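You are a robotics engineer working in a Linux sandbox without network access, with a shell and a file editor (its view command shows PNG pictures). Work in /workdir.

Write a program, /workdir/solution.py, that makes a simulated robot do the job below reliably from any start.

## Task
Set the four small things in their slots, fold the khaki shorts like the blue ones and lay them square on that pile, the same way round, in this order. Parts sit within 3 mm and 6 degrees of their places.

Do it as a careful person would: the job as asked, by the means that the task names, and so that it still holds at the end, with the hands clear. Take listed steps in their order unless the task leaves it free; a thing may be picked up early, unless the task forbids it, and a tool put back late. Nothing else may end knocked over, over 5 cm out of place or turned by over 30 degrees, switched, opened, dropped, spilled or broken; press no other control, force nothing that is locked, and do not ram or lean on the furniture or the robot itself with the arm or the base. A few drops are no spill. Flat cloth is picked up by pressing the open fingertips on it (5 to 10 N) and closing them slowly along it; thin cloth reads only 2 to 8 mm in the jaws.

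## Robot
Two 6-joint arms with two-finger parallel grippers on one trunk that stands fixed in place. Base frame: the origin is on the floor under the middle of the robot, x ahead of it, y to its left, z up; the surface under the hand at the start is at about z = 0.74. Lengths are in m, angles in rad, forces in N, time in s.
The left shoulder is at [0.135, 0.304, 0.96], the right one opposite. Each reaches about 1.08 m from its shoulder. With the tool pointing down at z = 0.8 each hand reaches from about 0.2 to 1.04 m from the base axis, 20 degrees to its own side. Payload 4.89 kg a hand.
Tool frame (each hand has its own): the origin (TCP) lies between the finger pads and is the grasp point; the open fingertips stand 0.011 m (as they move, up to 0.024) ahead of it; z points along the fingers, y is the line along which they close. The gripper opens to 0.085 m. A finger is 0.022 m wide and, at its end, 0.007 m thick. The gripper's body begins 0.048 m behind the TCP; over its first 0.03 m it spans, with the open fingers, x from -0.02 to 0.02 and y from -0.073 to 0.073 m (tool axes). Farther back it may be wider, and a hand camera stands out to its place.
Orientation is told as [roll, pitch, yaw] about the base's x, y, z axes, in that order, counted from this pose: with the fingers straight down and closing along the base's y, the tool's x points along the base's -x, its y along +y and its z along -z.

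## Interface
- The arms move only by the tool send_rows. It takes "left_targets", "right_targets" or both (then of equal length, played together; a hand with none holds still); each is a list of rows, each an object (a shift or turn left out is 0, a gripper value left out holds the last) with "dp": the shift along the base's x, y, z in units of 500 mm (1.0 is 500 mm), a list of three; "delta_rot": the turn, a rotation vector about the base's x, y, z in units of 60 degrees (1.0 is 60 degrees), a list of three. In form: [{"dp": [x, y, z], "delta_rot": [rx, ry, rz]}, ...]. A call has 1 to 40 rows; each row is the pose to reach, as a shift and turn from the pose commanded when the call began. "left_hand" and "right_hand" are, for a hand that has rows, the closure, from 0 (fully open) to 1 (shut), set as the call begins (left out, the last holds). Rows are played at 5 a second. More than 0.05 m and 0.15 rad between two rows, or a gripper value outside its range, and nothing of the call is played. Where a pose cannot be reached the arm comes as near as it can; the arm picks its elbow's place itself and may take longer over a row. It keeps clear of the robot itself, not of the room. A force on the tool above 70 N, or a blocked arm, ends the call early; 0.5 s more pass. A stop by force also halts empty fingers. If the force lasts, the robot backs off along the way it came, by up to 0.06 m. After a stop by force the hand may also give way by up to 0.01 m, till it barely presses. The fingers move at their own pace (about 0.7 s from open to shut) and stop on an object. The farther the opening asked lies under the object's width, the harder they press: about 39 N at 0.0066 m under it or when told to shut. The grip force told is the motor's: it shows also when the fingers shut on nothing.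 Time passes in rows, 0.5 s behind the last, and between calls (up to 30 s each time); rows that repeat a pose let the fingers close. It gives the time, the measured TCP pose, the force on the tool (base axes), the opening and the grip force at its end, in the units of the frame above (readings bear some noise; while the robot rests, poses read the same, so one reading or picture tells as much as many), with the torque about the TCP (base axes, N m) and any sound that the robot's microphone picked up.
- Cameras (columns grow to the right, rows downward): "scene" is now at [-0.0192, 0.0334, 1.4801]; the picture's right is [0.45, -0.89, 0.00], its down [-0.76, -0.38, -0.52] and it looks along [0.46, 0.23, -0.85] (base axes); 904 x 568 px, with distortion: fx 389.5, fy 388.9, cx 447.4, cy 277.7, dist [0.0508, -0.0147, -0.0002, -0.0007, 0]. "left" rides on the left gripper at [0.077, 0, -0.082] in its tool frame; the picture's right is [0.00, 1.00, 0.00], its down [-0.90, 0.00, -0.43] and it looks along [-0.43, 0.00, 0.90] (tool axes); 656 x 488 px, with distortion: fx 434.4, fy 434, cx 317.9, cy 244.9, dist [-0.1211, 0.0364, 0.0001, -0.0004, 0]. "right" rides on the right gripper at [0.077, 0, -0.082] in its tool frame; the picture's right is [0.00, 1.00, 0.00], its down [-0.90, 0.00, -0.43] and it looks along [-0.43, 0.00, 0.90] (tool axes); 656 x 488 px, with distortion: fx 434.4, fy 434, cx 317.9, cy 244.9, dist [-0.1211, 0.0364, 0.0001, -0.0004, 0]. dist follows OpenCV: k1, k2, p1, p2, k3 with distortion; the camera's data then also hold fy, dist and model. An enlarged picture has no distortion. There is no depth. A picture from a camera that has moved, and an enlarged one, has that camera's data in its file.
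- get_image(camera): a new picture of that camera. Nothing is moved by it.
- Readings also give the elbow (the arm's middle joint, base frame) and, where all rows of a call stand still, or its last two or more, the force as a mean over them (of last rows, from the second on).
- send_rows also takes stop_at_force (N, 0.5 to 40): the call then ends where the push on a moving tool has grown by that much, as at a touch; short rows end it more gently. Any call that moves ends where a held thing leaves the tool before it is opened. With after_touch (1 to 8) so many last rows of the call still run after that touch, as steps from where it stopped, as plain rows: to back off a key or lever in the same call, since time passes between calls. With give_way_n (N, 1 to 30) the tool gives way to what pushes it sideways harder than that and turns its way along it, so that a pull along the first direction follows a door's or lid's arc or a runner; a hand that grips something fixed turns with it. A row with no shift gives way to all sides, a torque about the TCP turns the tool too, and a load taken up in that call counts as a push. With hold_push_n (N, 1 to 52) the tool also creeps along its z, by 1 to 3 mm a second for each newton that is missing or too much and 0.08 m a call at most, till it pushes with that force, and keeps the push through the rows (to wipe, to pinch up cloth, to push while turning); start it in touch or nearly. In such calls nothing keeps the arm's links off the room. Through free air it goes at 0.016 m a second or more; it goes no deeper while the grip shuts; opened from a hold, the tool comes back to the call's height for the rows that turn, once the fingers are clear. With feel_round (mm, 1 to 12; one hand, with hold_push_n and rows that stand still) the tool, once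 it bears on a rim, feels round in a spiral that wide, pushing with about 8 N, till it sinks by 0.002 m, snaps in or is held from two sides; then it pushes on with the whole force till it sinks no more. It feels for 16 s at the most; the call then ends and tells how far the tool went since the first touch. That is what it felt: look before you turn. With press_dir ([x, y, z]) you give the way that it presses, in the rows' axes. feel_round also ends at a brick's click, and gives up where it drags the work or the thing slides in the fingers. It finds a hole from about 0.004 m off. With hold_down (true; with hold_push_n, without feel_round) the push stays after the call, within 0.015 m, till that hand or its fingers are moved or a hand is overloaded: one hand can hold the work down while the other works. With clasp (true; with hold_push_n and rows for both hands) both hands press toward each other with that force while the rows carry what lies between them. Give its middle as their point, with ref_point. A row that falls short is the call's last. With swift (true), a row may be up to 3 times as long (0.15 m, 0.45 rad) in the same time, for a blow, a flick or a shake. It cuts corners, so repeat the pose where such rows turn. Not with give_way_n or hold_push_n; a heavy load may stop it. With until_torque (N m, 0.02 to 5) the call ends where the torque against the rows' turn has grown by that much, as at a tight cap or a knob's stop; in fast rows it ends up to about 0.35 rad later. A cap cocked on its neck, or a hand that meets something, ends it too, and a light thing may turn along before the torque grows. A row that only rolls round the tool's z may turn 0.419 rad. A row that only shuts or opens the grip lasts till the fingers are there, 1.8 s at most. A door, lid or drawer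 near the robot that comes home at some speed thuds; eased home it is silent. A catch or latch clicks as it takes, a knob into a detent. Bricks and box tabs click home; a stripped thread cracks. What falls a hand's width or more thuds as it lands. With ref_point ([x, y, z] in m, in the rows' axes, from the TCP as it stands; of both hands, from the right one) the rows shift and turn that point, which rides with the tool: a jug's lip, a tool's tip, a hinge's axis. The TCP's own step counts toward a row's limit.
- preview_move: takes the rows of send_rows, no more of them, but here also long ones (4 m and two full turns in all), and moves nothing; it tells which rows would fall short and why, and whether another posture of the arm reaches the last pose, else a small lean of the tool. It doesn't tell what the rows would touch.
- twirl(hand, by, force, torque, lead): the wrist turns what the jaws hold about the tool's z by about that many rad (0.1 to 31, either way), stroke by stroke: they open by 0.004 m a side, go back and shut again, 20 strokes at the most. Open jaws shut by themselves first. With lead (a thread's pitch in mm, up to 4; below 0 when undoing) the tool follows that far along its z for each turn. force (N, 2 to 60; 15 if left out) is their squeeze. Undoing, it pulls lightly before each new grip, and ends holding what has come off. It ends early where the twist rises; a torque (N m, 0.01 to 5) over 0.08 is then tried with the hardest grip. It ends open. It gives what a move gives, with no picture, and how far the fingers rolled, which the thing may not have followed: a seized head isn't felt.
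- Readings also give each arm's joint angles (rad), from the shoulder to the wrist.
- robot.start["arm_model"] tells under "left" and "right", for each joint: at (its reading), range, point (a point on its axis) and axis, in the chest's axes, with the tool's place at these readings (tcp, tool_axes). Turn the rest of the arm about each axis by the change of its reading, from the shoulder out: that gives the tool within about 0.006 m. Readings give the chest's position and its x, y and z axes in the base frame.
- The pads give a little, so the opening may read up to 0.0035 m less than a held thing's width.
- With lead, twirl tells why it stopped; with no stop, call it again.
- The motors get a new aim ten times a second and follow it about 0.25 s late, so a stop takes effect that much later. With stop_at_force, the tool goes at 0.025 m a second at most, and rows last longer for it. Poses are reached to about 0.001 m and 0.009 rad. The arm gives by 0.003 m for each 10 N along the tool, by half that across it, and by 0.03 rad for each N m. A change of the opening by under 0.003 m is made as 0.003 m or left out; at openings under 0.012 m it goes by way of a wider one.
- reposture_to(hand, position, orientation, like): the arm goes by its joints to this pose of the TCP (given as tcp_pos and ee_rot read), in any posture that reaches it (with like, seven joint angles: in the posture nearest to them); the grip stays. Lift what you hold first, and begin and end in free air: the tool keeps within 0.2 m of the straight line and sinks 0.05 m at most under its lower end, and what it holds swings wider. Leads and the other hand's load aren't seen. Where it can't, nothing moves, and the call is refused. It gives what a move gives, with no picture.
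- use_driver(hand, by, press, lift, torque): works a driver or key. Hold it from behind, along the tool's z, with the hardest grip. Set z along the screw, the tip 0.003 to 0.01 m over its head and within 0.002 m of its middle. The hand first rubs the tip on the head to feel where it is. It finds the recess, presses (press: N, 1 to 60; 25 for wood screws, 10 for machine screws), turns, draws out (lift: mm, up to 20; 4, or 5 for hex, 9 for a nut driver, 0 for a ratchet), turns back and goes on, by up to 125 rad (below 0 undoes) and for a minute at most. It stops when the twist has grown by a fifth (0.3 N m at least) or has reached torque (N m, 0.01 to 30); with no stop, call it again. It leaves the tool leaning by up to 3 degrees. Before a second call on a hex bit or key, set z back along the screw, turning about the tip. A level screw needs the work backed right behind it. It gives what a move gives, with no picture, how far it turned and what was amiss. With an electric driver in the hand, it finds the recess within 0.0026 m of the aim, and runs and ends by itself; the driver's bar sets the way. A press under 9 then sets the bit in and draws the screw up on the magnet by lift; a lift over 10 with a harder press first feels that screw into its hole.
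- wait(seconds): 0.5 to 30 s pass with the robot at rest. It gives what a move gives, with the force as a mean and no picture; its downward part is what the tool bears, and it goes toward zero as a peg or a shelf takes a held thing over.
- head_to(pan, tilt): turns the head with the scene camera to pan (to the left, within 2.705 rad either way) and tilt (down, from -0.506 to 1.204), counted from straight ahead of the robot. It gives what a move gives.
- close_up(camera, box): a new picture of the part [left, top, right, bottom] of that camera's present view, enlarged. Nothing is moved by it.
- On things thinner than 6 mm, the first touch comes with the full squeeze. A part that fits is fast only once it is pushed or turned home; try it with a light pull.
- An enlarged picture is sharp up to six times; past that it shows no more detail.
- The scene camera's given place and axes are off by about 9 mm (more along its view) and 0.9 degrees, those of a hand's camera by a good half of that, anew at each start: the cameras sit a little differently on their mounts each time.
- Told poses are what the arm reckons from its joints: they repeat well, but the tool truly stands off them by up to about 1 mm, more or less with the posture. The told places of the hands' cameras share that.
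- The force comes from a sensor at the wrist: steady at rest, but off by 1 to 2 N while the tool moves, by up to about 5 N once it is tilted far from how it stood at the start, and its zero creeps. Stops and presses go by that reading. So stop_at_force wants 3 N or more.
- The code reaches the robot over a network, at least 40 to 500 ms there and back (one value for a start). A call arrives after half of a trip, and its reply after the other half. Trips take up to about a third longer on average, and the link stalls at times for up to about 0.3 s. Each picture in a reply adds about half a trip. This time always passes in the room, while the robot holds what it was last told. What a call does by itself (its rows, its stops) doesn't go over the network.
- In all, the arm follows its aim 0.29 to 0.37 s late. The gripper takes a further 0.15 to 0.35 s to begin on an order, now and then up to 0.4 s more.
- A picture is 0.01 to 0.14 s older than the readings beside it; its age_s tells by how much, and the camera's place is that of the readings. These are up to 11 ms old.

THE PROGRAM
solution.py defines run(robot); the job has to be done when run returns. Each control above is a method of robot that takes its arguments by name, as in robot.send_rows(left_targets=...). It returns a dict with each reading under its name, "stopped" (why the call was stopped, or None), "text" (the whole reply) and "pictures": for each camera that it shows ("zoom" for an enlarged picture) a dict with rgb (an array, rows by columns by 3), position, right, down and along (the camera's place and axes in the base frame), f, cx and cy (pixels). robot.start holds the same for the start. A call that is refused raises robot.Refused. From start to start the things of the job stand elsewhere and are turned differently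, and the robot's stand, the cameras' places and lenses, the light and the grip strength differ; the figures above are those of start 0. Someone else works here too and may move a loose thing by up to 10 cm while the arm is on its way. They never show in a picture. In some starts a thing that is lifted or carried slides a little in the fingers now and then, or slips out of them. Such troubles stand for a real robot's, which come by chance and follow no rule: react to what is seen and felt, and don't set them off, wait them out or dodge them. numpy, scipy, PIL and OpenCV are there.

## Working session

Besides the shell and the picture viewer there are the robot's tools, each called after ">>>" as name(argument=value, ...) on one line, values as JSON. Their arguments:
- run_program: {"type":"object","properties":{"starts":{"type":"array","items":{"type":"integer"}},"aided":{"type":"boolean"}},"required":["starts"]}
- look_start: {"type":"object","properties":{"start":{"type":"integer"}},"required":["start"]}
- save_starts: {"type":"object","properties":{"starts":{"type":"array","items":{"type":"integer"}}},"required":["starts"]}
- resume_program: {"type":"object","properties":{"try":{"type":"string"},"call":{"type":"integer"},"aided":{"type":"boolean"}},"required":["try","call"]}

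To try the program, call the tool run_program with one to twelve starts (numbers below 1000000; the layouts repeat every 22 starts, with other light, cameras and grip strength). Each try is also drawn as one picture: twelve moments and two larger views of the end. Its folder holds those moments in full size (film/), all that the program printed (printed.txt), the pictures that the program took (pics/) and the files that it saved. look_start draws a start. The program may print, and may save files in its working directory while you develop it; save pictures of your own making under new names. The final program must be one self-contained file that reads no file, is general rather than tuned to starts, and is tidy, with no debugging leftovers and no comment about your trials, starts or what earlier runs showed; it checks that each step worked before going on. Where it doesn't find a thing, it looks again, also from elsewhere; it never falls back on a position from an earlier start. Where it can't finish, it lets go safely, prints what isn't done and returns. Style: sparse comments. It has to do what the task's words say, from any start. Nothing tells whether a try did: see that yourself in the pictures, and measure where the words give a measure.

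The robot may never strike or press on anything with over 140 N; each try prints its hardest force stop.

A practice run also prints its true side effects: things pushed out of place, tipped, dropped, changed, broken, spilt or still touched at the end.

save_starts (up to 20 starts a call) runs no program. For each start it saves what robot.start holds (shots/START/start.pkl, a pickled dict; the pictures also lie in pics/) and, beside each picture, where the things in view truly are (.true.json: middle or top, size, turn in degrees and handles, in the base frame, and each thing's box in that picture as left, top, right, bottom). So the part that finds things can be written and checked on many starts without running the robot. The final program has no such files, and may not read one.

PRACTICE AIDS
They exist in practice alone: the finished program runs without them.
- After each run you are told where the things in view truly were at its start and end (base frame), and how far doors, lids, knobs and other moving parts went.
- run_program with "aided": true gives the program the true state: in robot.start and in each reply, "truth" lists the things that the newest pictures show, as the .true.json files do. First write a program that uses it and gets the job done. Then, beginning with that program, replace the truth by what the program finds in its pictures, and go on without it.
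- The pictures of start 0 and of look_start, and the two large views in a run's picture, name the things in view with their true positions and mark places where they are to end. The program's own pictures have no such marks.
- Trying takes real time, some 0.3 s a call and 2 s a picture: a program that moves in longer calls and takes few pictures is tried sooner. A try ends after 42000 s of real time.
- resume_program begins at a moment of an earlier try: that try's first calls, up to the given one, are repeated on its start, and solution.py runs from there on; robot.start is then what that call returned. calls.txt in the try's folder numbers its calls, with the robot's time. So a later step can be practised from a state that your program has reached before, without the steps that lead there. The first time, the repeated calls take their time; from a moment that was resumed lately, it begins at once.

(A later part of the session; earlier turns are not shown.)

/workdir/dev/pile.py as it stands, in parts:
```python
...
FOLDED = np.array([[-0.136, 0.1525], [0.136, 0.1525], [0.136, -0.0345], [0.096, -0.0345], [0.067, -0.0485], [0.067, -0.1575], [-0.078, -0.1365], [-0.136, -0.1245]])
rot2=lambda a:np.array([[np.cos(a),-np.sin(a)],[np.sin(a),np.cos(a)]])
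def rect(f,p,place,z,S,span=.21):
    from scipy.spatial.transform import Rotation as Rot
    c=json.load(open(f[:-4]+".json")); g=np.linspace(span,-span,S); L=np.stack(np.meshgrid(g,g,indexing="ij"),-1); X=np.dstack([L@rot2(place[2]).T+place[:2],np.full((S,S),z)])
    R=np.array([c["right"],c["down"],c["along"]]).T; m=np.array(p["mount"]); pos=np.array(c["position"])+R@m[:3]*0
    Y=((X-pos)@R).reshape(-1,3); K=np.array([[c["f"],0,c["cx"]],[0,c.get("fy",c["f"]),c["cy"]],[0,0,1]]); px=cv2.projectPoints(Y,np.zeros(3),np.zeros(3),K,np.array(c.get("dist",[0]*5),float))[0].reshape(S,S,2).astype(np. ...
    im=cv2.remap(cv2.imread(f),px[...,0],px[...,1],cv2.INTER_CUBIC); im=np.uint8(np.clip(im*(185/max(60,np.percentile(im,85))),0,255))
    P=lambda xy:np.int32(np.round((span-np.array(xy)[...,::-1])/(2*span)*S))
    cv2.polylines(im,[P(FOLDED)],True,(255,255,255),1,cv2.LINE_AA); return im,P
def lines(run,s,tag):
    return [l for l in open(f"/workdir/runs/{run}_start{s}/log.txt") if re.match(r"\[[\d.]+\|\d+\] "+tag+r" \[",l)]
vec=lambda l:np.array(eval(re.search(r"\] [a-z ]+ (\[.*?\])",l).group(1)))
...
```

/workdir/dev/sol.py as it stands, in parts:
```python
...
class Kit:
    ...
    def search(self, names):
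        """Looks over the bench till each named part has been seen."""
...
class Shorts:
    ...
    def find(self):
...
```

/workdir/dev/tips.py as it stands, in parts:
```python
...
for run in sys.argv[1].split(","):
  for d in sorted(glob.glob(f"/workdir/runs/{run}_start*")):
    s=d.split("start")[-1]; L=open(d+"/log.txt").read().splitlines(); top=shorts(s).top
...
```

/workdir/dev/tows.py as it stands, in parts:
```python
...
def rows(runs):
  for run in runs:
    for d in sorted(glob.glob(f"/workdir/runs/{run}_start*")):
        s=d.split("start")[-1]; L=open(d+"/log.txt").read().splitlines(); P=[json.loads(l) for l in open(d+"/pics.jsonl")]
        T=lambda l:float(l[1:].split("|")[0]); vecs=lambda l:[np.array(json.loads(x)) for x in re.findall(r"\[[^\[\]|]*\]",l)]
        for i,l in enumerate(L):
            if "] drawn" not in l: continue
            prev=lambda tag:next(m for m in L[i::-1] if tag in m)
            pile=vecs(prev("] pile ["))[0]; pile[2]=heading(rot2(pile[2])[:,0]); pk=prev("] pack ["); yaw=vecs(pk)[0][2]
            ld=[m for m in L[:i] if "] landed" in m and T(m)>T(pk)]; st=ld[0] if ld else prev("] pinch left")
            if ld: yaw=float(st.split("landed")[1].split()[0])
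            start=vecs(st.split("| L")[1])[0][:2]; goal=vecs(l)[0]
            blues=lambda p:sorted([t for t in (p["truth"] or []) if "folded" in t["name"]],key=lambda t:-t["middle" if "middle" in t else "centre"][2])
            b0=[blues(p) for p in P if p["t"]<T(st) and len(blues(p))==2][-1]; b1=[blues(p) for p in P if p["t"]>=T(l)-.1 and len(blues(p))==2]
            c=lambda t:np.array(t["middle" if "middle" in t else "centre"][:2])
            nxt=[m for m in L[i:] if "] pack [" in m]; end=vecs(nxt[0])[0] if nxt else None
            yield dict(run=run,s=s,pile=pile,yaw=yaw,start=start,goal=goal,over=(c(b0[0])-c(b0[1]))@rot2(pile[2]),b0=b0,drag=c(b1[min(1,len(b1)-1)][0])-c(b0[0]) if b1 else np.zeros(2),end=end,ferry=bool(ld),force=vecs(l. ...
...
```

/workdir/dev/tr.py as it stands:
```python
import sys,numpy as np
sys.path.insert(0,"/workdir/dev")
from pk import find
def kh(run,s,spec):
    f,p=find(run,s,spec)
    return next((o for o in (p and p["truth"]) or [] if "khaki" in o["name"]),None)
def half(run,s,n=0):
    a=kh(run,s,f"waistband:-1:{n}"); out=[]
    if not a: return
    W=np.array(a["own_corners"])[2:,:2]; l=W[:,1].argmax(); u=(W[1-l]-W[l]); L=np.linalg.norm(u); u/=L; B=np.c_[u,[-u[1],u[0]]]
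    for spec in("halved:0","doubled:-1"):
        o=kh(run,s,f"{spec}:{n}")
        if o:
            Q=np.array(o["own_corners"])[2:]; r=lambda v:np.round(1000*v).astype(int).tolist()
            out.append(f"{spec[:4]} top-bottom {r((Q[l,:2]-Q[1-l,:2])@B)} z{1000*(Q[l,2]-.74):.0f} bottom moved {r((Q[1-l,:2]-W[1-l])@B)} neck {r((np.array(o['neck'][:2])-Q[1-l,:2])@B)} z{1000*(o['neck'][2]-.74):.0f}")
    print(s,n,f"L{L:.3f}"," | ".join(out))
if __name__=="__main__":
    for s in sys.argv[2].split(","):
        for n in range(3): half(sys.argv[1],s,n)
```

```bash
cd /workdir; for s in 154 155 156 157 180 182 164 165 190 169 174 197; do echo "== $s"; grep -a "\] done\|TROUBLE\|END\|STOPPED\|\] pack \[\|edges\|\] face\|Error" runs/027_start$s/log.txt | sed 's/| L.*//; s/|[0-9]*\]/]/; s/done {.*/done/' | cut -c1-150; echo "astray $(grep -c ASTRAY runs/027_start$s/log.txt)"; done
```

```text
== 154
[157.2] done
[242.5] face True 0.0107 
[319.0] pack [0.6997, 0.1976, -0.8452] 0.0035 [0.0038, -0.01] 0.0029 -0.0195 0.0 True 
[351.4] pack [0.4436, 0.8856, 0.0348] 0.003 [0.0106, -0.0042] 0.0078 -0.0169 0.0004 False 
[351.4] edges [0.0034, -0.0045, 0.0069, -0.0] [0.004, -0.0015, -0.0034] [0.0106, -0.0042] 0.0 
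[357.1] END None 
astray 0
== 155
[58.1] STOPPED stopped in row 2 (left hand): the held thing left the tool; the commanded pose is now the measured one 
[168.5] done
[249.5] face True 0.0127 
[322.4] pack [0.8006, 0.1967, -0.8293] 0.0028 [0.0085, 0.0032] 0.0087 -0.0238 0.0 True 
[349.2] pack [0.5999, 0.8901, 0.0945] 0.0036 [0.0053, 0.0176] 0.0131 -0.0156 0.0009 False 
[349.2] edges [-0.0006, 0.007, 0.0071, 0.0122] [0.0032, -0.0003, 0.0176] [0.0053, 0.0176] 0.0 
[349.2] TROUBLE forced 
[460.7] face True 0.0081 
[526.2] pack [0.8047, 0.1977, -0.8654] 0.0056 [0.0177, -0.0104] 0.0134 -0.0275 0.0 True 
[551.7] pack [0.5878, 0.8809, -0.0093] 0.005 [0.0202, -0.0034] 0.0139 -0.0257 0.0027 False 
[551.7] edges [0.0148, 0.0056, 0.0095, 0.0035] [-0.0085, -0.0097, -0.0839] [0.0202, -0.0034] 0.0 
[556.3] END None 
astray 0
== 156
[162.8] done
[262.2] face True 0.0131 
[325.9] pack [0.7232, 0.1971, -0.8514] 0.0043 [0.0093, 0.0188] 0.0156 -0.0182 0.0 True 
[349.8] pack [0.4596, 1.0, -0.0517] 0.0058 [0.0078, 0.0289] 0.0245 -0.0149 0.0018 False 
[349.8] TROUBLE the fold came out untidy 
[489.2] TROUBLE the hems weren't found 
astray 2
== 157
[50.0] STOPPED stopped in row 6 (left hand): the held thing left the tool; the commanded pose is now the measured one 
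[86.2] STOPPED stopped in row 4 (left hand): the held thing left the tool; the commanded pose is now the measured one 
[186.7] done
[345.7] face True 0.0117 
[420.5] pack [0.7768, 0.2526, -0.8076] 0.0031 [0.0078, 0.008] 0.0071 -0.0092 0.0069 True 
[448.8] pack [0.5884, 1.0461, -0.0114] 0.0029 [0.0033, 0.011] 0.0082 -0.0139 0.0023 False 
[448.8] edges [-0.003, 0.0112, 0.0046, -0.001] [0.0018, -0.0075, -0.0202] [0.0033, 0.011] 0.0 
[453.9] END None 
astray 0
== 180
[232.9] done
[369.9] face True 0.0138 
[447.9] pack [0.7669, -0.187, 0.0339] 0.0048 [0.0196, -0.0775] 0.0133 -0.0219 0.0 False 
[514.2] pack [0.9362, 0.9908, -0.1122] 0.011 [-0.0018, 0.0346] 0.0264 -0.0324 0.0335 True 
[514.2] TROUBLE the fold came out untidy 
[627.8] face False 0.0009 
[637.3] TROUBLE the shorts lie face down 
astray 0
== 182
[145.2] done
[257.5] TROUBLE the hanging corner couldn't be caught 
[333.1] face True 0.0133 
[403.3] pack [0.7947, 0.248, -0.7954] 0.0031 [0.0103, 0.0086] 0.0097 -0.0087 0.001 True 
[432.0] pack [0.5762, 0.9517, -0.046] 0.0034 [-0.0015, 0.0111] 0.0132 -0.0119 0.0 False 
[432.0] edges [-0.0044, -0.0058, 0.0083, 0.0195] [0.011, 0.0107, 0.0601] [-0.0015, 0.0111] 0.0 
[437.4] END None 
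astray 0
== 164
[148.8] done
[234.1] face True 0.011 
[306.0] pack [0.8212, 0.2506, -0.8387] 0.0043 [0.0091, -0.006] 0.0063 -0.0099 0.003 True 
[334.0] pack [0.5182, 0.98, -0.0799] 0.0035 [0.0052, 0.0028] 0.005 -0.0125 0.0 False 
[334.0] edges [0.0157, 0.0076, -0.001, 0.0052] [-0.0126, -0.0075, -0.1034] [0.0052, 0.0028] 0.0 
[338.8] END None 
astray 0
== 165
[134.6] done
[210.0] face True 0.0111 
[278.9] pack [0.7583, 0.1938, -0.7894] 0.0027 [0.0057, 0.0011] 0.0085 -0.0132 0.0 True 
[305.9] pack [0.4947, 0.9648, 0.0542] 0.0041 [-0.0013, 0.0155] 0.0114 -0.0126 0.0365 False 
[305.9] TROUBLE the fold came out untidy 
[464.7] TROUBLE the hems weren't found 
[528.5] face True 0.0108 
astray 0
== 190
[144.7] done
[210.6] face True 0.0123 
[277.4] pack [0.6415, -0.0835, -0.0611] 0.0024 [0.0054, -0.0667] 0.0078 -0.0129 0.0 False 
[339.2] pack [0.5317, 1.1075, -0.1064] 0.0058 [0.0074, 0.0262] 0.0179 -0.0128 0.0456 False 
[339.2] TROUBLE the fold came out untidy 
[417.8] face True 0.0097 
[484.2] pack [0.6396, -0.092, -0.0448] 0.0033 [0.01, -0.0776] 0.0068 -0.016 0.0025 False 
[541.5] pack [0.5124, 1.1206, -0.0934] 0.0048 [0.0071, 0.0168] 0.0105 -0.0149 0.0001 False 
[541.5] edges [0.0092, 0.0021, -0.0019, 0.0139] [-0.0061, 0.0053, -0.0126] [0.0071, 0.0168] 0.0 
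[546.0] END None 
astray 1
== 169
[148.2] done
[263.6] face True 0.0087 
[336.8] pack [0.8194, -0.2197, -0.1224] 0.0028 [0.0105, -0.0476] 0.0054 -0.0126 0.0112 False 
[403.6] pack [0.9426, 0.9445, -0.177] 0.0071 [-0.0041, 0.0132] 0.0137 -0.0184 0.0101 True 
[403.6] edges [0.0048, -0.0072, -0.0001, 0.027] [0.0034, 0.0091, 0.1427] [-0.0041, 0.0132] 0.0 
[403.6] TROUBLE the shorts don't lie square on the pile 
[519.3] TROUBLE the waistband doesn't lie flat 
astray 0
== 174
[143.6] done
[242.4] face True 0.0137 
[313.5] pack [0.7643, 0.1976, -0.8531] 0.0043 [0.0058, -0.0094] 0.004 -0.0134 0.0013 True 
[342.3] pack [0.4563, 0.9441, 0.112] 0.0041 [0.001, -0.0009] 0.0044 -0.0139 0.0003 False 
[342.3] edges [0.0005, -0.0089, 0.0035, 0.0109] [0.0041, 0.0033, 0.034] [0.001, -0.0009] 0.0 
[346.8] END None 
astray 0
== 197
[140.9] done
[150.3] STOPPED out of reach 
[213.7] face False 0.0007 
[221.6] TROUBLE the shorts lie face down 
[281.4] face True 0.0103 
[349.8] pack [0.7784, 0.247, -0.8024] 0.0076 [0.0172, 0.02] 0.0172 -0.0267 0.0 True 
[375.8] pack [0.5154, 1.0232, 0.0971] 0.008 [0.0179, 0.0247] 0.0234 -0.0252 0.0 False 
[375.8] TROUBLE the fold came out untidy 
[392.6] STOPPED out of reach 
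[400.9] TROUBLE the cloth isn't in the fingers 
[418.9] STOPPED out of reach 
[427.2] TROUBLE the cloth isn't in the fingers 
[445.3] STOPPED out of reach 
[448.1] STOPPED out of reach 
[453.4] TROUBLE the cloth isn't in the fingers 
[458.9] STOPPED out of reach 
[459.9] STOPPED out of reach 
[461.0] STOPPED out of reach 
[469.3] TROUBLE the cloth isn't in the fingers 
[487.6] STOPPED out of reach 
[496.8] TROUBLE the cloth isn't in the fingers 
[513.1] STOPPED out of reach 
[521.4] TROUBLE the cloth isn't in the fingers 
[539.8] STOPPED out of reach 
[549.4] TROUBLE the cloth isn't in the fingers 
astray 13
```

```bash
cd /workdir/dev; cat pile.py | head -40; cat pk.py | head -30
```

```text
"""pile.py RUN starts [S] : packs before / after the tow, rectified into the fitted / pile frame, with outline and true corners"""
import sys,re,json,os,subprocess,numpy as np,cv2
sys.path.insert(0,"/workdir/dev")
from pk import find
from tr import kh
FOLDED = np.array([[-0.136, 0.1525], [0.136, 0.1525], [0.136, -0.0345], [0.096, -0.0345], [0.067, -0.0485], [0.067, -0.1575], [-0.078, -0.1365], [-0.136, -0.1245]])
rot2=lambda a:np.array([[np.cos(a),-np.sin(a)],[np.sin(a),np.cos(a)]])
def rect(f,p,place,z,S,span=.21):
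    from scipy.spatial.transform import Rotation as Rot
    c=json.load(open(f[:-4]+".json")); g=np.linspace(span,-span,S); L=np.stack(np.meshgrid(g,g,indexing="ij"),-1); X=np.dstack([L@rot2(place[2]).T+place[:2],np.full((S,S),z)])
    R=np.array([c["right"],c["down"],c["along"]]).T; m=np.array(p["mount"]); pos=np.array(c["position"])+R@m[:3]*0
    Y=((X-pos)@R).reshape(-1,3); K=np.array([[c["f"],0,c["cx"]],[0,c.get("fy",c["f"]),c["cy"]],[0,0,1]]); px=cv2.projectPoints(Y,np.zeros(3),np.zeros(3),K,np.array(c.get("dist",[0]*5),float))[0].reshape(S,S,2).astype(np.float32)
    im=cv2.remap(cv2.imread(f),px[...,0],px[...,1],cv2.INTER_CUBIC); im=np.uint8(np.clip(im*(185/max(60,np.percentile(im,85))),0,255))
    P=lambda xy:np.int32(np.round((span-np.array(xy)[...,::-1])/(2*span)*S))
    cv2.polylines(im,[P(FOLDED)],True,(255,255,255),1,cv2.LINE_AA); return im,P
def lines(run,s,tag):
    return [l for l in open(f"/workdir/runs/{run}_start{s}/log.txt") if re.match(r"\[[\d.]+\|\d+\] "+tag+r" \[",l)]
vec=lambda l:np.array(eval(re.search(r"\] [a-z ]+ (\[.*?\])",l).group(1)))
if __name__=="__main__":
    run=sys.argv[1]; S=int(sys.argv[3]) if len(sys.argv)>3 else 260; ims=[]; only=sys.argv[4] if len(sys.argv)>4 else ""
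    for s in sys.argv[2].split(","):
        packs=lines(run,s,"pack"); piles=lines(run,s,"pile"); t=lambda l:float(l[1:].split("|")[0]); edges=[t(l) for l in lines(run,s,"edges")]
        for n,l in enumerate(packs):
            on=t(l) in edges or any(abs(t(l)-e)<.3 for e in edges)
            if only=="on" and not on or only=="last" and n<len(packs)-1: continue
            place=vec([q for q in piles if t(q)<=t(l)][-1]) if on else vec(l); f,p=find(run,s,f"pack:-1:{n}"); im,P=rect(f,p,place,.78 if on else .748,S); o=kh(run,s,f"pack:-1:{n}"); txt=""
            if o:
                Q=(np.array(o["own_corners"]+[o["neck"]])[:,:2]-place[:2])@rot2(place[2]); D=Q-FOLDED[[5,5,2,2,1]]
                for q,col in zip(Q,[(0,0,255),(0,128,255),(255,0,0),(255,128,0),(0,255,0)]): cv2.circle(im,tuple(P(q).tolist()),3,col,-1)
                print(s,"on " if on else "pre","H,H,W,W,C",str(np.round(1000*D).astype(int).tolist()).replace(" ",""),"top",o.get("top_z"))
            cv2.putText(im,f"{s} {'on' if on else 'pre'}",(3,14),0,.45,(255,255,0),1); ims.append(im)
    cols=1560//S; ims+=[ims[0]*0]*(-len(ims)%cols)
    cv2.imwrite("/workdir/pics/m.png",np.vstack([np.hstack(ims[i:i+cols]) for i in range(0,len(ims),cols)]))
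"""pk.py RUN COLS W 'tag[:k[:nth]],...' starts : montage of the picture taken k pictures after (k>=0) / before (k<0) the nth trace line with that tag"""
import sys,re,json,glob,os,numpy as np,cv2
def pics(run,s):
    d=f"/workdir/runs/{run}_start{s}"; P=[json.loads(l) for l in open(d+"/pics.jsonl")]
    F=sorted(glob.glob(d+"/pics/*.png"),key=lambda f:int(os.path.basename(f).split("_")[0]))
    return d,P,F
def find(run,s,spec):
    d,P,F=pics(run,s); F=F[len(F)-len(P):]
    tag,k,n=(spec.split(":")+["-1","0"][len(spec.split(":"))-1:])[:3]; tag=tag.replace("_"," "); k=int(k); n=int(n)
    L=[l for l in open(d+"/log.txt")]; L=L[next((i for i,l in enumerate(L) if "] done" in l),0):]
    T=[float(l[1:].split("|")[0]) for l in L if re.match(r"\[[\d.]+\|\d+\] "+tag+r"( \[| [\d|lrN-]|  |$)",l) or (tag=="TROUBLE" and "] TROUBLE" in l)]
    if not -len(T)<=n<len(T): return None,None
    i=sum(p["t"]<=T[n]+0.051 for p in P)+k
    if k>=0 and i>0 and P[i-1]["t"]>T[n]-0.051: i-=1
    return (F[i],P[i]) if 0<=i<len(F) else (None,None)
if __name__=="__main__":
    run,cols,W=sys.argv[1],int(sys.argv[2]),int(sys.argv[3]); H=W*488//656; ims=[]
    for s in sys.argv[5].split(","):
        for spec in sys.argv[4].split(","):
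            s_,*n=s.split(":"); sp=spec if not n else ":".join((spec.split(":")+["-1"])[:2]+n)
            f,p=find(run,s_,sp); im=np.zeros((H,W,3),np.uint8)
            if f:
                im=cv2.imread(f)
                if im.shape[1]>700: im=im[:,70:834]
                im=cv2.resize(im,(W,H),interpolation=cv2.INTER_AREA); im=np.uint8(np.clip(im*(170/max(60,np.percentile(im,85))),0,255))
            cv2.putText(im,f"{s} {spec}",(3,14),0,.45,(255,255,0),1); ims.append(im)
    ims+=[ims[0]*0]*(-len(ims)%cols)
    cv2.imwrite("/workdir/pics/m.png",np.vstack([np.hstack(ims[i:i+cols]) for i in range(0,len(ims),cols)]))
```

```bash
cd /workdir/dev; cat > pp.py <<'E'
"""pp.py RUN S s:n,... : nth attempt's pack before and after the tow, each in its own fitted frame"""
from pile import *
run,S=sys.argv[1],int(sys.argv[2]); ims=[]
for sn in sys.argv[3].split(","):
    s,n0=(sn.split(":")+["0"])[:2]; packs=lines(run,s,"pack")
    for n in (int(n0),int(n0)+1):
        if n>=len(packs): ims.append(np.zeros((S,S,3),np.uint8)); continue
        place=vec(packs[n]); on=place[1]>.7; f,p=find(run,s,f"pack:-1:{n}"); im,P=rect(f,p,place,.78 if on else .748,S); o=kh(run,s,f"pack:-1:{n}")
        if o:
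            Q=(np.array(o["own_corners"]+[o["neck"]])[:,:2]-place[:2])@rot2(place[2]); D=Q-FOLDED[[5,5,2,2,1]]
            for q,col in zip(Q,[(0,0,255),(0,128,255),(255,0,0),(255,128,0),(0,255,0)]): cv2.circle(im,tuple(P(q).tolist()),3,col,-1)
            print(s,"on " if on else "pre","H,H,W,W,C",str(np.round(1000*D).astype(int).tolist()).replace(" ",""),"top",o.get("top_z"))
        cv2.putText(im,f"{s} {'on' if on else 'pre'}",(3,14),0,.45,(255,255,0),1); ims.append(im)
cols=1600//S//2*2; ims+=[ims[0]*0]*(-len(ims)%cols)
cv2.imwrite("/workdir/pics/m.png",np.vstack([np.hstack(ims[i:i+cols]) for i in range(0,len(ims),cols)]))
E
python3 pp.py 027 400 156,165,180,190,169,197
```

```text
156 pre H,H,W,W,C [[-26,7],[0,29],[11,20],[-2,28],[-27,11]] top 0.775
156 on  H,H,W,W,C [[-42,-14],[-10,15],[3,15],[-18,28],[-28,8]] top 0.807
165 pre H,H,W,W,C [[-36,16],[0,23],[3,14],[-5,14],[-13,2]] top 0.785
165 on  H,H,W,W,C [[-38,3],[-1,18],[-4,15],[-17,20],[-17,7]] top 0.807
180 pre H,H,W,W,C [[-70,73],[-37,39],[7,18],[-5,17],[-5,-5]] top 0.789
180 on  H,H,W,W,C [[-47,-18],[-20,-1],[2,47],[-11,49],[-34,34]] top 0.814
190 pre H,H,W,W,C [[-24,51],[-21,23],[1,10],[-9,11],[-19,2]] top 0.776
190 on  H,H,W,W,C [[-20,-13],[-14,-15],[13,16],[-30,55],[-37,15]] top 0.818
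169 pre H,H,W,W,C [[-21,68],[-7,57],[6,34],[-11,-1],[-10,-17]] top 0.778
169 on  H,H,W,W,C [[-18,-7],[-17,19],[4,34],[-14,5],[-19,-7]] top 0.808
197 pre H,H,W,W,C [[-25,16],[-30,0],[9,12],[-7,17],[-12,2]] top 0.779
197 on  H,H,W,W,C [[-21,9],[-30,-2],[10,9],[-16,17],[-12,1]] top 0.806
```

View /workdir/pics/m.png

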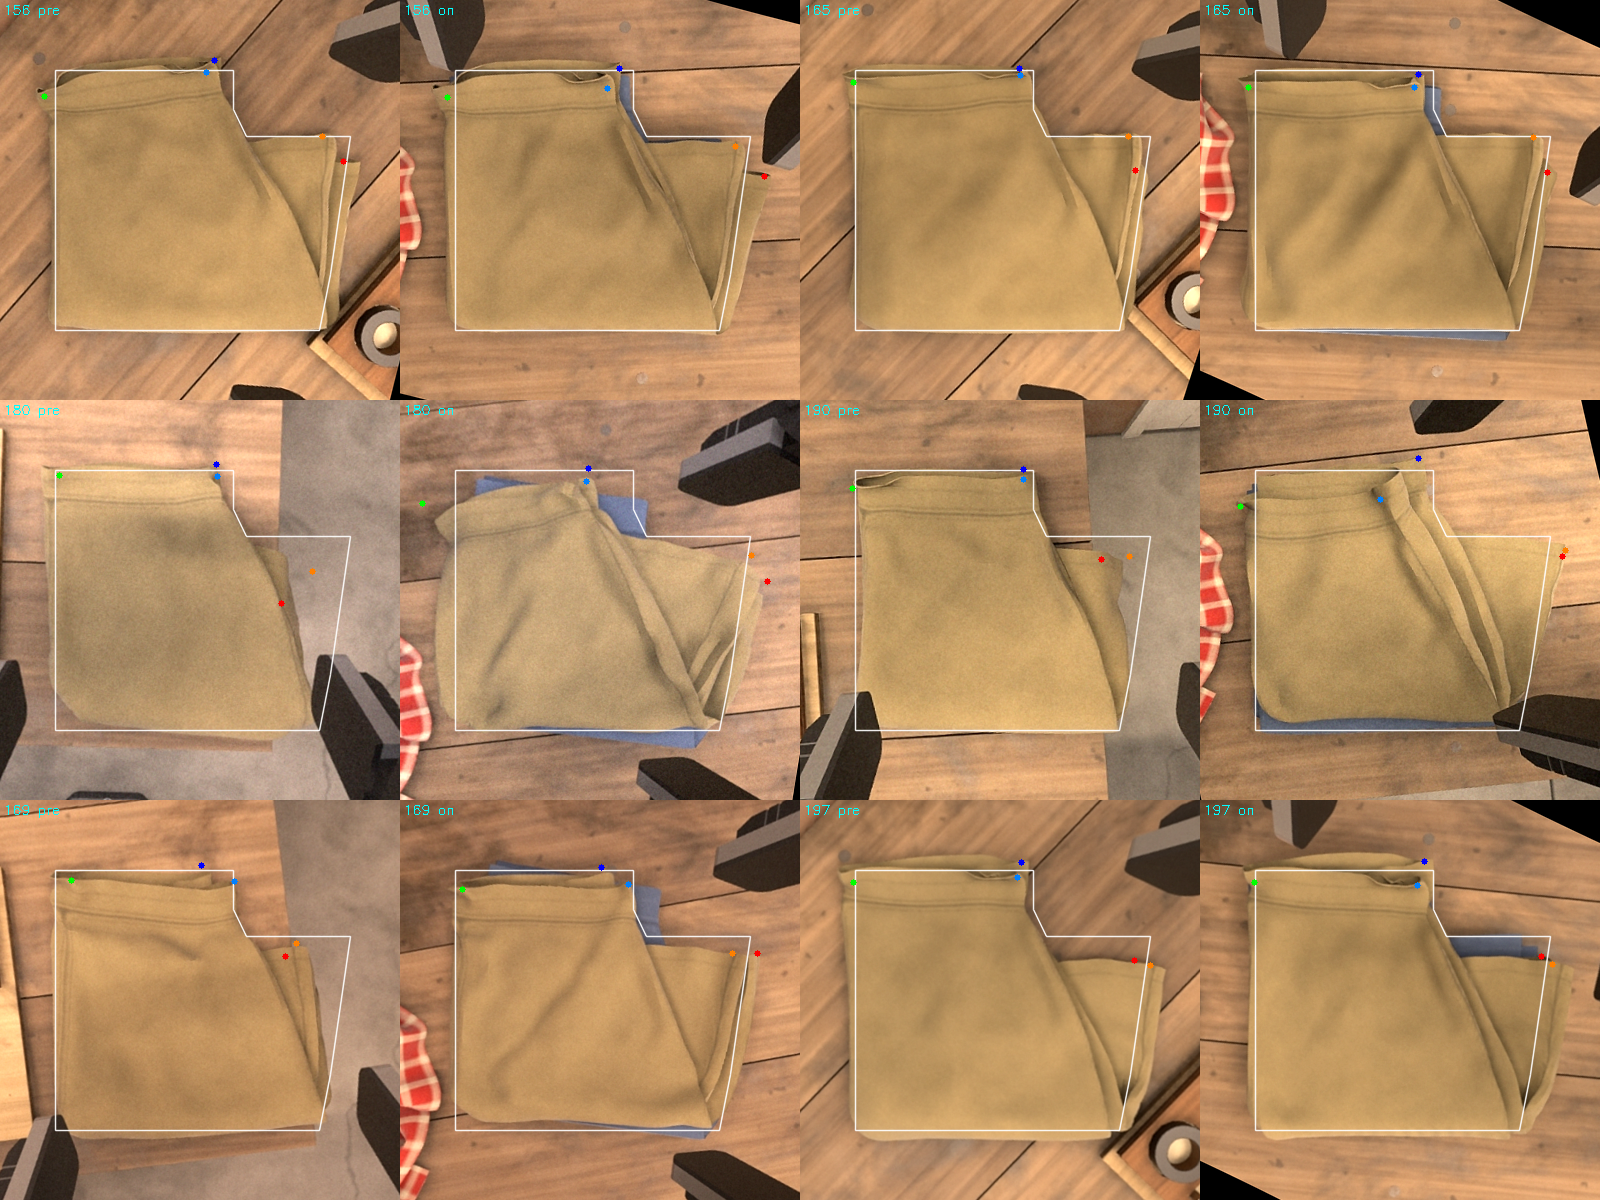

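```bash
cd /workdir/dev; cat > shear.py <<'E'
"""shear.py RUNS: true corner motion between the pack look before and after the tow, after removing the rigid motion"""
from pile import *
import glob
from tr import kh
for run in sys.argv[1].split(","):
  for d in sorted(glob.glob(f"/workdir/runs/{run}_start*")):
    s=d.split("start")[-1]; packs=lines(run,s,"pack"); L=open(d+"/log.txt").read().splitlines(); T=lambda l:float(l[1:].split("|")[0])
    for n in range(1,len(packs)):
        a,b=vec(packs[n-1]),vec(packs[n])
        if not(b[1]>.7>a[1]): continue
        o=[kh(run,s,f"pack:-1:{k}") for k in (n-1,n)]
        if not all(o): continue
        Q=[(np.array(x["own_corners"]+[x["neck"]])[:,:2]-p[:2])@rot2(p[2]) for x,p in zip(o,(a,b))]; Z=[np.array(x["own_corners"])[:,2] for x in o]
        order=[*np.argsort(Z[1][:2]),*(2+np.argsort(Z[1][2:])),4]; Q=[q[order] for q in Q]
        mid=[l for l in L if T(packs[n-1])<T(l)<T(packs[n])]; w=lambda tag:[1000*float(re.search(r"L \[.*?\] \[.*?\] (\S+)",l).group(1)) for l in mid if tag in l]
        nums=lambda l:[float(x) for x in re.findall(r"-?\d+\.\d+",l.split("| L")[0].split("pack")[1])]
        f=lambda x:str(np.round(1000*np.array(x)).astype(int).tolist()).replace(" ","")
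        A,B=nums(packs[n-1]),nums(packs[n])
        print(run,s,"F" if any("landed" in l for l in mid) else " ","w",np.round(w("pinch left")+w("drawn"),1),"pre",f(Q[0]-FOLDED[[5,5,2,2,1]]).ljust(46),"d",f(Q[1]-Q[0]).ljust(46),"size",f(A[4:6]),f(B[4:6]),"out",f([A[6],B[6]]),"cr",f(B[8:9]))
E
python3 shear.py 020,021,027
```

```text
020 176   w [5.6 4. ] pre [[-22,21],[10,16],[-3,2],[-16,24],[-14,2]]     d [[2,-15],[-1,-8],[-4,-3],[-9,3],[-1,-1]]       size [7,-1] [2,13] out [11,12] cr [74]Traceback (most recent call last):
  File "/workdir/dev/shear.py", line 15, in <module>
    mid=[l for l in L if T(packs[n-1])<T(l)<T(packs[n])]; w=lambda tag:[1000*float(re.search(r"L \[.*?\] \[.*?\] (\S+)",l).group(1)) for l in mid if tag in l]
                                       ~^^^
  File "/workdir/dev/shear.py", line 7, in <lambda>
    s=d.split("start")[-1]; packs=lines(run,s,"pack"); L=open(d+"/log.txt").read().splitlines(); T=lambda l:float(l[1:].split("|")[0])
                                                                                                            ~~~~~^^^^^^^^^^^^^^^^^^^^^
ValueError: could not convert string to float: 'raceback (most recent call last):'
```

```bash
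cd /workdir/dev; sed -i 's/L=open(d+"\/log.txt").read().splitlines();/L=[l for l in open(d+"\/log.txt") if re.match(r"\\[\\d",l)];/' shear.py; python3 shear.py 020,021,027 2>&1 | cut -c1-190
```

```text
020 176   w [5.6 4. ] pre [[-22,21],[10,16],[-3,2],[-16,24],[-14,2]]     d [[2,-15],[-1,-8],[-4,-3],[-9,3],[-1,-1]]       size [7,-1] [2,13] out [11,12] cr [74]
020 177   w [11.2  7.7] pre [[-3,13],[-15,9],[7,24],[-16,24],[-34,13]]     d [[-5,-17],[-6,-12],[-5,-5],[-15,0],[-2,-3]]    size [4,19] [2,29] out [15,22] cr [73]
020 178   w [8.3 6.7] pre [[44,99],[-22,-17],[6,19],[-180,162],[-31,-1]] d [[-13,-28],[-20,-14],[-10,-10],[1,-1],[2,-10]] size [8,42] [-9,18] out [26,26] cr [70]
020 179   w [7.6 6.8] pre [[8,48],[-2,27],[1,0],[-17,7],[-16,1]]         d [[-2,-18],[-3,-10],[-3,-1],[-13,3],[-5,1]]     size [8,-19] [6,-11] out [6,5] cr [70]
020 180 F w [3.1 2. ] pre [[6,18],[58,127],[-14,-18],[-184,158],[-11,-36]] d [[2,-39],[17,-4],[-6,6],[81,-118],[-16,0]]     size [-2,4] [10,45] out [24,29] cr [76]
020 181 F w [7.7 4.9] pre [[-51,20],[9,66],[4,6],[-167,170],[-19,-8]]    d [[37,-23],[-13,-60],[5,9],[120,-145],[-11,9]]  size [13,4] [9,13] out [24,25] cr [73]
020 186   w [10.  7.] pre [[-13,5],[-7,24],[4,6],[-17,22],[-10,8]]       d [[-4,-7],[-2,-11],[-3,1],[-13,4],[-8,1]]       size [8,2] [4,4] out [16,17] cr [72]
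020 188 F w [7.  4.4] pre [[-34,32],[-66,-3],[13,23],[-16,6],[-8,2]]     d [[25,-24],[25,5],[-5,11],[-14,7],[-19,8]]      size [14,-2] [4,27] out [11,20] cr [71]
020 191 F w [8.  7.2] pre [[10,116],[-9,33],[11,17],[-30,-4],[-11,-7]]   d [[-8,-82],[-8,-25],[-3,-1],[-13,-3],[-1,-5]]   size [11,-14] [11,6] out [10,11] cr [72]
020 195   w [8.  7.2] pre [[-44,-18],[-11,23],[12,15],[-18,11],[-12,-3]] d [[-5,-5],[-5,-16],[-7,-5],[-11,-2],[-4,-3]]    size [14,26] [10,22] out [25,24] cr [73]
021 180 F w [9.4 7.4] pre [[-3,43],[-25,22],[9,17],[-13,6],[-12,-3]]     d [[6,-28],[12,-14],[-6,5],[-6,-5],[-5,3]]       size [10,-66] [-10,2] out [8,9] cr [0]
021 181 F w [7.7 5.9] pre [[-10,42],[-23,30],[5,24],[-6,14],[-17,-4]]    d [[7,-30],[5,-23],[1,0],[-7,-5],[-4,0]]         size [7,-68] [4,14] out [7,12] cr [0]
021 183   w [11.2  7.3] pre [[-8,44],[-28,28],[11,5],[-3,25],[-10,5]]      d [[-3,-13],[-5,-20],[-6,1],[-12,2],[-7,0]]      size [17,-18] [15,-1] out [12,10] cr [2]
021 184   w [8.3 7.3] pre [[-20,8],[-11,29],[2,6],[-10,12],[-12,3]]      d [[-4,-11],[-2,-7],[-4,-2],[-11,3],[-1,1]]      size [6,-5] [4,-2] out [4,3] cr [0]
021 185   w [7.7 7.3] pre [[2,34],[-20,19],[4,1],[-7,11],[-11,2]]        d [[-3,-8],[-6,-22],[-7,1],[-10,5],[-5,5]]       size [10,-11] [4,5] out [6,8] cr [1]
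021 189   w [6.8 6. ] pre [[2,41],[-5,26],[0,0],[-20,11],[-17,-1]]       d [[-3,-30],[-2,-15],[-6,-1],[-7,4],[-2,4]]      size [8,-17] [2,-13] out [7,5] cr [0]
021 190 F w [10.5  8.2] pre [[-26,71],[-26,40],[4,12],[-22,15],[-18,-1]]   d [[14,-75],[16,-26],[6,18],[-2,5],[-10,18]]     size [7,-82] [4,24] out [7,18] cr [0]
021 193   w [7.3 4.7] pre [[-15,46],[-18,21],[14,6],[-3,17],[-13,5]]     d [[-7,-39],[-10,-16],[-6,-2],[-14,1],[-2,1]]    size [18,-6] [12,13] out [15,14] cr [0]
021 194   w [7.3 6.5] pre [[6,48],[-10,24],[4,3],[-16,5],[-14,-3]]       d [[-3,-23],[-4,-12],[-7,-1],[-9,-1],[0,-1]]     size [9,-20] [-3,-19] out [6,1] cr [0]
027 154   w [8.  6.6] pre [[-18,18],[2,38],[6,5],[-4,12],[-19,3]]        d [[-2,-9],[-3,-9],[-5,-2],[-12,1],[-5,0]]       size [4,-10] [11,-4] out [3,8] cr [0]
027 155   w [6.9 5.2] pre [[1,39],[-23,4],[5,14],[-3,13],[-17,0]]        d [[-3,-12],[-3,-15],[-5,-2],[-11,0],[2,-1]]     size [8,3] [5,18] out [9,13] cr [1]
027 155   w [6.9 5.6] pre [[-18,14],[-21,30],[11,16],[-1,7],[-17,-13]]   d [[-2,-11],[1,-4],[-2,-3],[-10,1],[-4,-2]]      size [18,-10] [20,-3] out [13,14] cr [3]
027 156   w [7.6 4.8] pre [[-26,7],[0,29],[11,20],[-2,28],[-27,11]]      d [[-16,-21],[-10,-14],[-8,-5],[-16,-1],[-1,-3]] size [9,19] [8,29] out [16,24] cr [2]
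027 157   w [7.7 6.4] pre [[-18,4],[-2,10],[8,13],[-14,24],[-17,4]]      d [[1,-13],[0,-2],[-5,0],[-9,0],[-2,3]]          size [8,8] [3,11] out [7,8] cr [2]
027 164   w [6.4 6. ] pre [[-6,21],[-8,26],[5,14],[-4,13],[-28,-11]]     d [[-1,-20],[0,-5],[-7,-1],[-11,0],[0,3]]        size [9,-6] [5,3] out [6,5] cr [0]
027 165   w [8.8 6.4] pre [[-36,16],[0,23],[3,14],[-5,14],[-13,2]]       d [[-2,-13],[-2,-5],[-7,1],[-13,7],[-4,5]]       size [6,1] [-1,16] out [8,11] cr [36]
027 169 F w [7.5 6.3] pre [[-21,68],[-7,57],[6,34],[-11,-1],[-10,-17]]   d [[3,-75],[-11,-38],[-2,0],[-3,6],[-9,10]]      size [10,-48] [-4,13] out [5,14] cr [10]
027 174   w [6.8 5.9] pre [[-14,41],[-11,25],[5,10],[-14,15],[-16,-3]]   d [[-3,-15],[-1,-9],[-6,4],[-9,6],[-6,5]]        size [6,-9] [1,-1] out [4,4] cr [0]
027 180 F w [3.9 2.7] pre [[-70,73],[-37,39],[7,18],[-5,17],[-5,-5]]     d [[22,-91],[17,-40],[-4,30],[-6,32],[-30,39]]   size [20,-78] [-2,35] out [13,26] cr [34]
027 182   w [8.9 7.8] pre [[-30,15],[-2,13],[4,10],[-8,22],[-8,11]]      d [[-4,-20],[-2,-13],[-7,0],[-13,4],[-9,2]]      size [10,9] [-2,11] out [10,13] cr [0]
027 190 F w [4.1 2.4] pre [[-24,51],[-21,23],[1,10],[-9,11],[-19,2]]     d [[4,-64],[7,-38],[12,5],[-22,45],[-18,13]]     size [5,-67] [7,26] out [8,18] cr [46]
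027 190 F w [8.5 6.8] pre [[-32,64],[-33,36],[4,16],[-22,14],[-17,-6]]   d [[21,-55],[17,-38],[4,4],[5,5],[-2,10]]        size [10,-78] [7,17] out [7,10] cr [0]
027 197   w [6.7 6.5] pre [[-25,16],[-30,0],[9,12],[-7,17],[-12,2]]      d [[5,-7],[0,-2],[1,-3],[-8,0],[0,-1]]           size [17,20] [18,25] out [17,23] cr [0]
```

```bash
cd /workdir/dev
for s in 180 190 169; do grep -an "touch\|pinch\|pack \[\|pack up\|landed\|over site" ../runs/027_start$s/log.txt | sed 's/stopped in.*//' | awk -F: '{print $1":"$2}' | cut -c1-150 | tail -n +7 | head -9; done; python3 - <<'E'
from pk import *
ims=[]
for s,n in (("180",4),("190",4),("190",9),("169",4)):
    for spec in (f"pack:-1:{0 if n==4 else 2}",f"touch:-1:{n}",f"touch:0:{n}",f"pack_up:0:{0 if n==4 else 1}"):
        if spec.startswith("touch:-1"): spec=f"touch:0:{n-1}"
        f,p=find("027",s,spec); im=cv2.imread(f)
        if im.shape[1]>700: im=im[100:500,330:870]
        im=cv2.resize(im,(400,298),interpolation=cv2.INTER_AREA); im=np.uint8(np.clip(im*(170/max(60,np.percentile(im,85))),0,255)); cv2.putText(im,f"{s} {spec}",(3,14),0,.45,(255,255,0),1); ims.append(im)
cv2.imwrite("/workdir/pics/m.png",np.vstack([np.hstack(ims[i:i+4]) for i in range(0,16,4)]))
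E
```

```text
76:[422.2|5691] over site [-0.166, -0.147] 0.0 | L [0.91, -0.128, 1.288] [-2.1, -6.8, -2.3] 0.0035 R [0.879, -0.273, 1.261] [0.9, 5.5, 1.0] 0.0047 
79:[447.9|6075] pack [0.7669, -0.187, 0.0339] 0.0048 [0.0196, -0.0775] 0.0133 -0.0219 0.0 False | L [0.732, -0.168, 1.094] [0.4, -0.5, 0.8] 0.0846 R [
80:[458.6|6117] touch right | L [0.67, 0.046, 1.001] [0.5, 0.8, 1.2] 0.0846 R [0.638, -0.275, 0.765] [-0.1, -0.1, 1.7] 0.0605 
81:[462.9|6239] pinch right | L [0.67, 0.046, 1.001] [0.1, 0.0, 1.2] 0.0846 R [0.638, -0.276, 0.771] [0.7, -0.8, 7.9] 0.009 
82:[468.2|6392] touch left | L [0.657, -0.071, 0.765] [-0.1, 0.1, 2.5] 0.0605 R [0.638, -0.275, 0.777] [0.4, -0.4, -0.4] 0.0082 
83:[471.1|6497] pinch left | L [0.658, -0.072, 0.768] [0.7, -3.9, 7.5] 0.0039 R [0.638, -0.274, 0.778] [0.5, 2.5, 0.3] 0.0066 
84:[477.2|6698] pack up 0.2029 | L [0.795, -0.087, 1.097] [-0.2, -3.0, -1.0] 0.0035 R [0.778, -0.291, 1.095] [0.6, 2.8, -2.3] 0.0066 
85:[486.7|6985] landed -0.85 | L [0.782, 0.585, 0.795] [-0.9, -1.0, 1.8] 0.0035 R [0.63, 0.449, 0.798] [0.2, -0.2, -0.5] 0.0066 
87:[514.2|7602] pack [0.9362, 0.9908, -0.1122] 0.011 [-0.0018, 0.0346] 0.0264 -0.0324 0.0335 True | L [0.862, 0.92, 1.08] [-0.5, -0.5, 2.3] 0.0846 R [
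59:[253.6|3249] over site [0.0046, -0.16] 0.0 | L [0.829, -0.069, 1.288] [-1.9, -2.7, -2.1] 0.0054 R [0.799, -0.21, 1.262] [1.8, 2.2, -0.9] 0.0037 
62:[277.4|3795] pack [0.6415, -0.0835, -0.0611] 0.0024 [0.0054, -0.0667] 0.0078 -0.0129 0.0 False | L [0.603, -0.08, 1.093] [-0.9, -0.1, 0.8] 0.0853 R
63:[285.6|3898] touch right | L [0.561, 0.159, 1.0] [-0.1, 0.4, 0.0] 0.0853 R [0.516, -0.161, 0.764] [0.0, -0.1, 1.3] 0.0605 
64:[289.3|4140] pinch right | L [0.561, 0.159, 1.0] [-0.1, 0.5, 0.2] 0.0853 R [0.518, -0.161, 0.772] [3.5, 0.5, 8.9] 0.0095 
65:[293.5|4314] touch left | L [0.544, 0.043, 0.772] [-0.5, 0.2, 2.5] 0.0605 R [0.516, -0.161, 0.779] [1.0, -0.8, 0.1] 0.0082 
66:[299.7|4605] pinch left | L [0.544, 0.042, 0.773] [-1.6, 1.2, 7.7] 0.0041 R [0.516, -0.161, 0.779] [1.6, 0.6, 0.6] 0.0075 
67:[305.2|4827] pack up 0.2051 | L [0.68, 0.022, 1.098] [-0.8, -3.7, -1.1] 0.0024 R [0.652, -0.183, 1.098] [0.7, 3.6, -1.7] 0.0075 
68:[313.6|5162] landed -0.85 | L [0.59, 0.686, 0.794] [-3.2, -2.7, 1.7] 0.0024 R [0.437, 0.549, 0.794] [6.6, -0.4, -2.9] 0.0071 
71:[339.2|5798] pack [0.5317, 1.1075, -0.1064] 0.0058 [0.0074, 0.0262] 0.0179 -0.0128 0.0456 False | L [0.525, 1.084, 1.092] [-0.3, -0.2, 0.4] 0.0853 
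57:[313.4|5067] over site [-0.166, -0.147] 0.0 | L [0.904, -0.139, 1.287] [-3.4, -6.4, -7.1] 0.0036 R [0.871, -0.288, 1.259] [1.2, 8.0, 3.3] 0.0039 
60:[336.8|5641] pack [0.8194, -0.2197, -0.1224] 0.0028 [0.0105, -0.0476] 0.0054 -0.0126 0.0112 False | L [0.749, -0.189, 1.086] [-1.1, 0.8, -0.2] 0.08
61:[346.8|5710] touch right | L [0.745, 0.032, 0.998] [0.0, 0.8, 0.4] 0.0852 R [0.697, -0.29, 0.764] [-1.3, 0.6, 0.6] 0.0603 
62:[350.4|5819] pinch right | L [0.745, 0.032, 0.998] [0.0, 0.7, 0.3] 0.0852 R [0.698, -0.29, 0.772] [1.3, -0.2, 8.8] 0.0072 
63:[356.2|6002] touch left | L [0.728, -0.083, 0.765] [0.1, -0.1, 1.7] 0.0603 R [0.697, -0.289, 0.778] [-0.1, 0.0, 0.3] 0.0069 
64:[359.8|6134] pinch left | L [0.728, -0.085, 0.77] [1.4, -6.1, 8.4] 0.0075 R [0.697, -0.288, 0.778] [0.1, 4.3, 0.0] 0.0069 
65:[365.6|6313] pack up 0.2051 | L [0.864, -0.106, 1.092] [-1.2, -1.7, -1.2] 0.0069 R [0.836, -0.312, 1.094] [0.0, 2.7, -1.9] 0.0069 
66:[374.9|6602] landed -0.85 | L [0.852, 0.538, 0.796] [-0.5, -1.3, 1.3] 0.0063 R [0.699, 0.4, 0.797] [-2.1, -0.4, 0.3] 0.0069 
68:[403.6|7427] pack [0.9426, 0.9445, -0.177] 0.0071 [-0.0041, 0.0132] 0.0137 -0.0184 0.0101 True | L [0.882, 0.878, 1.087] [-1.6, 2.2, 0.8] 0.0852 R 
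```

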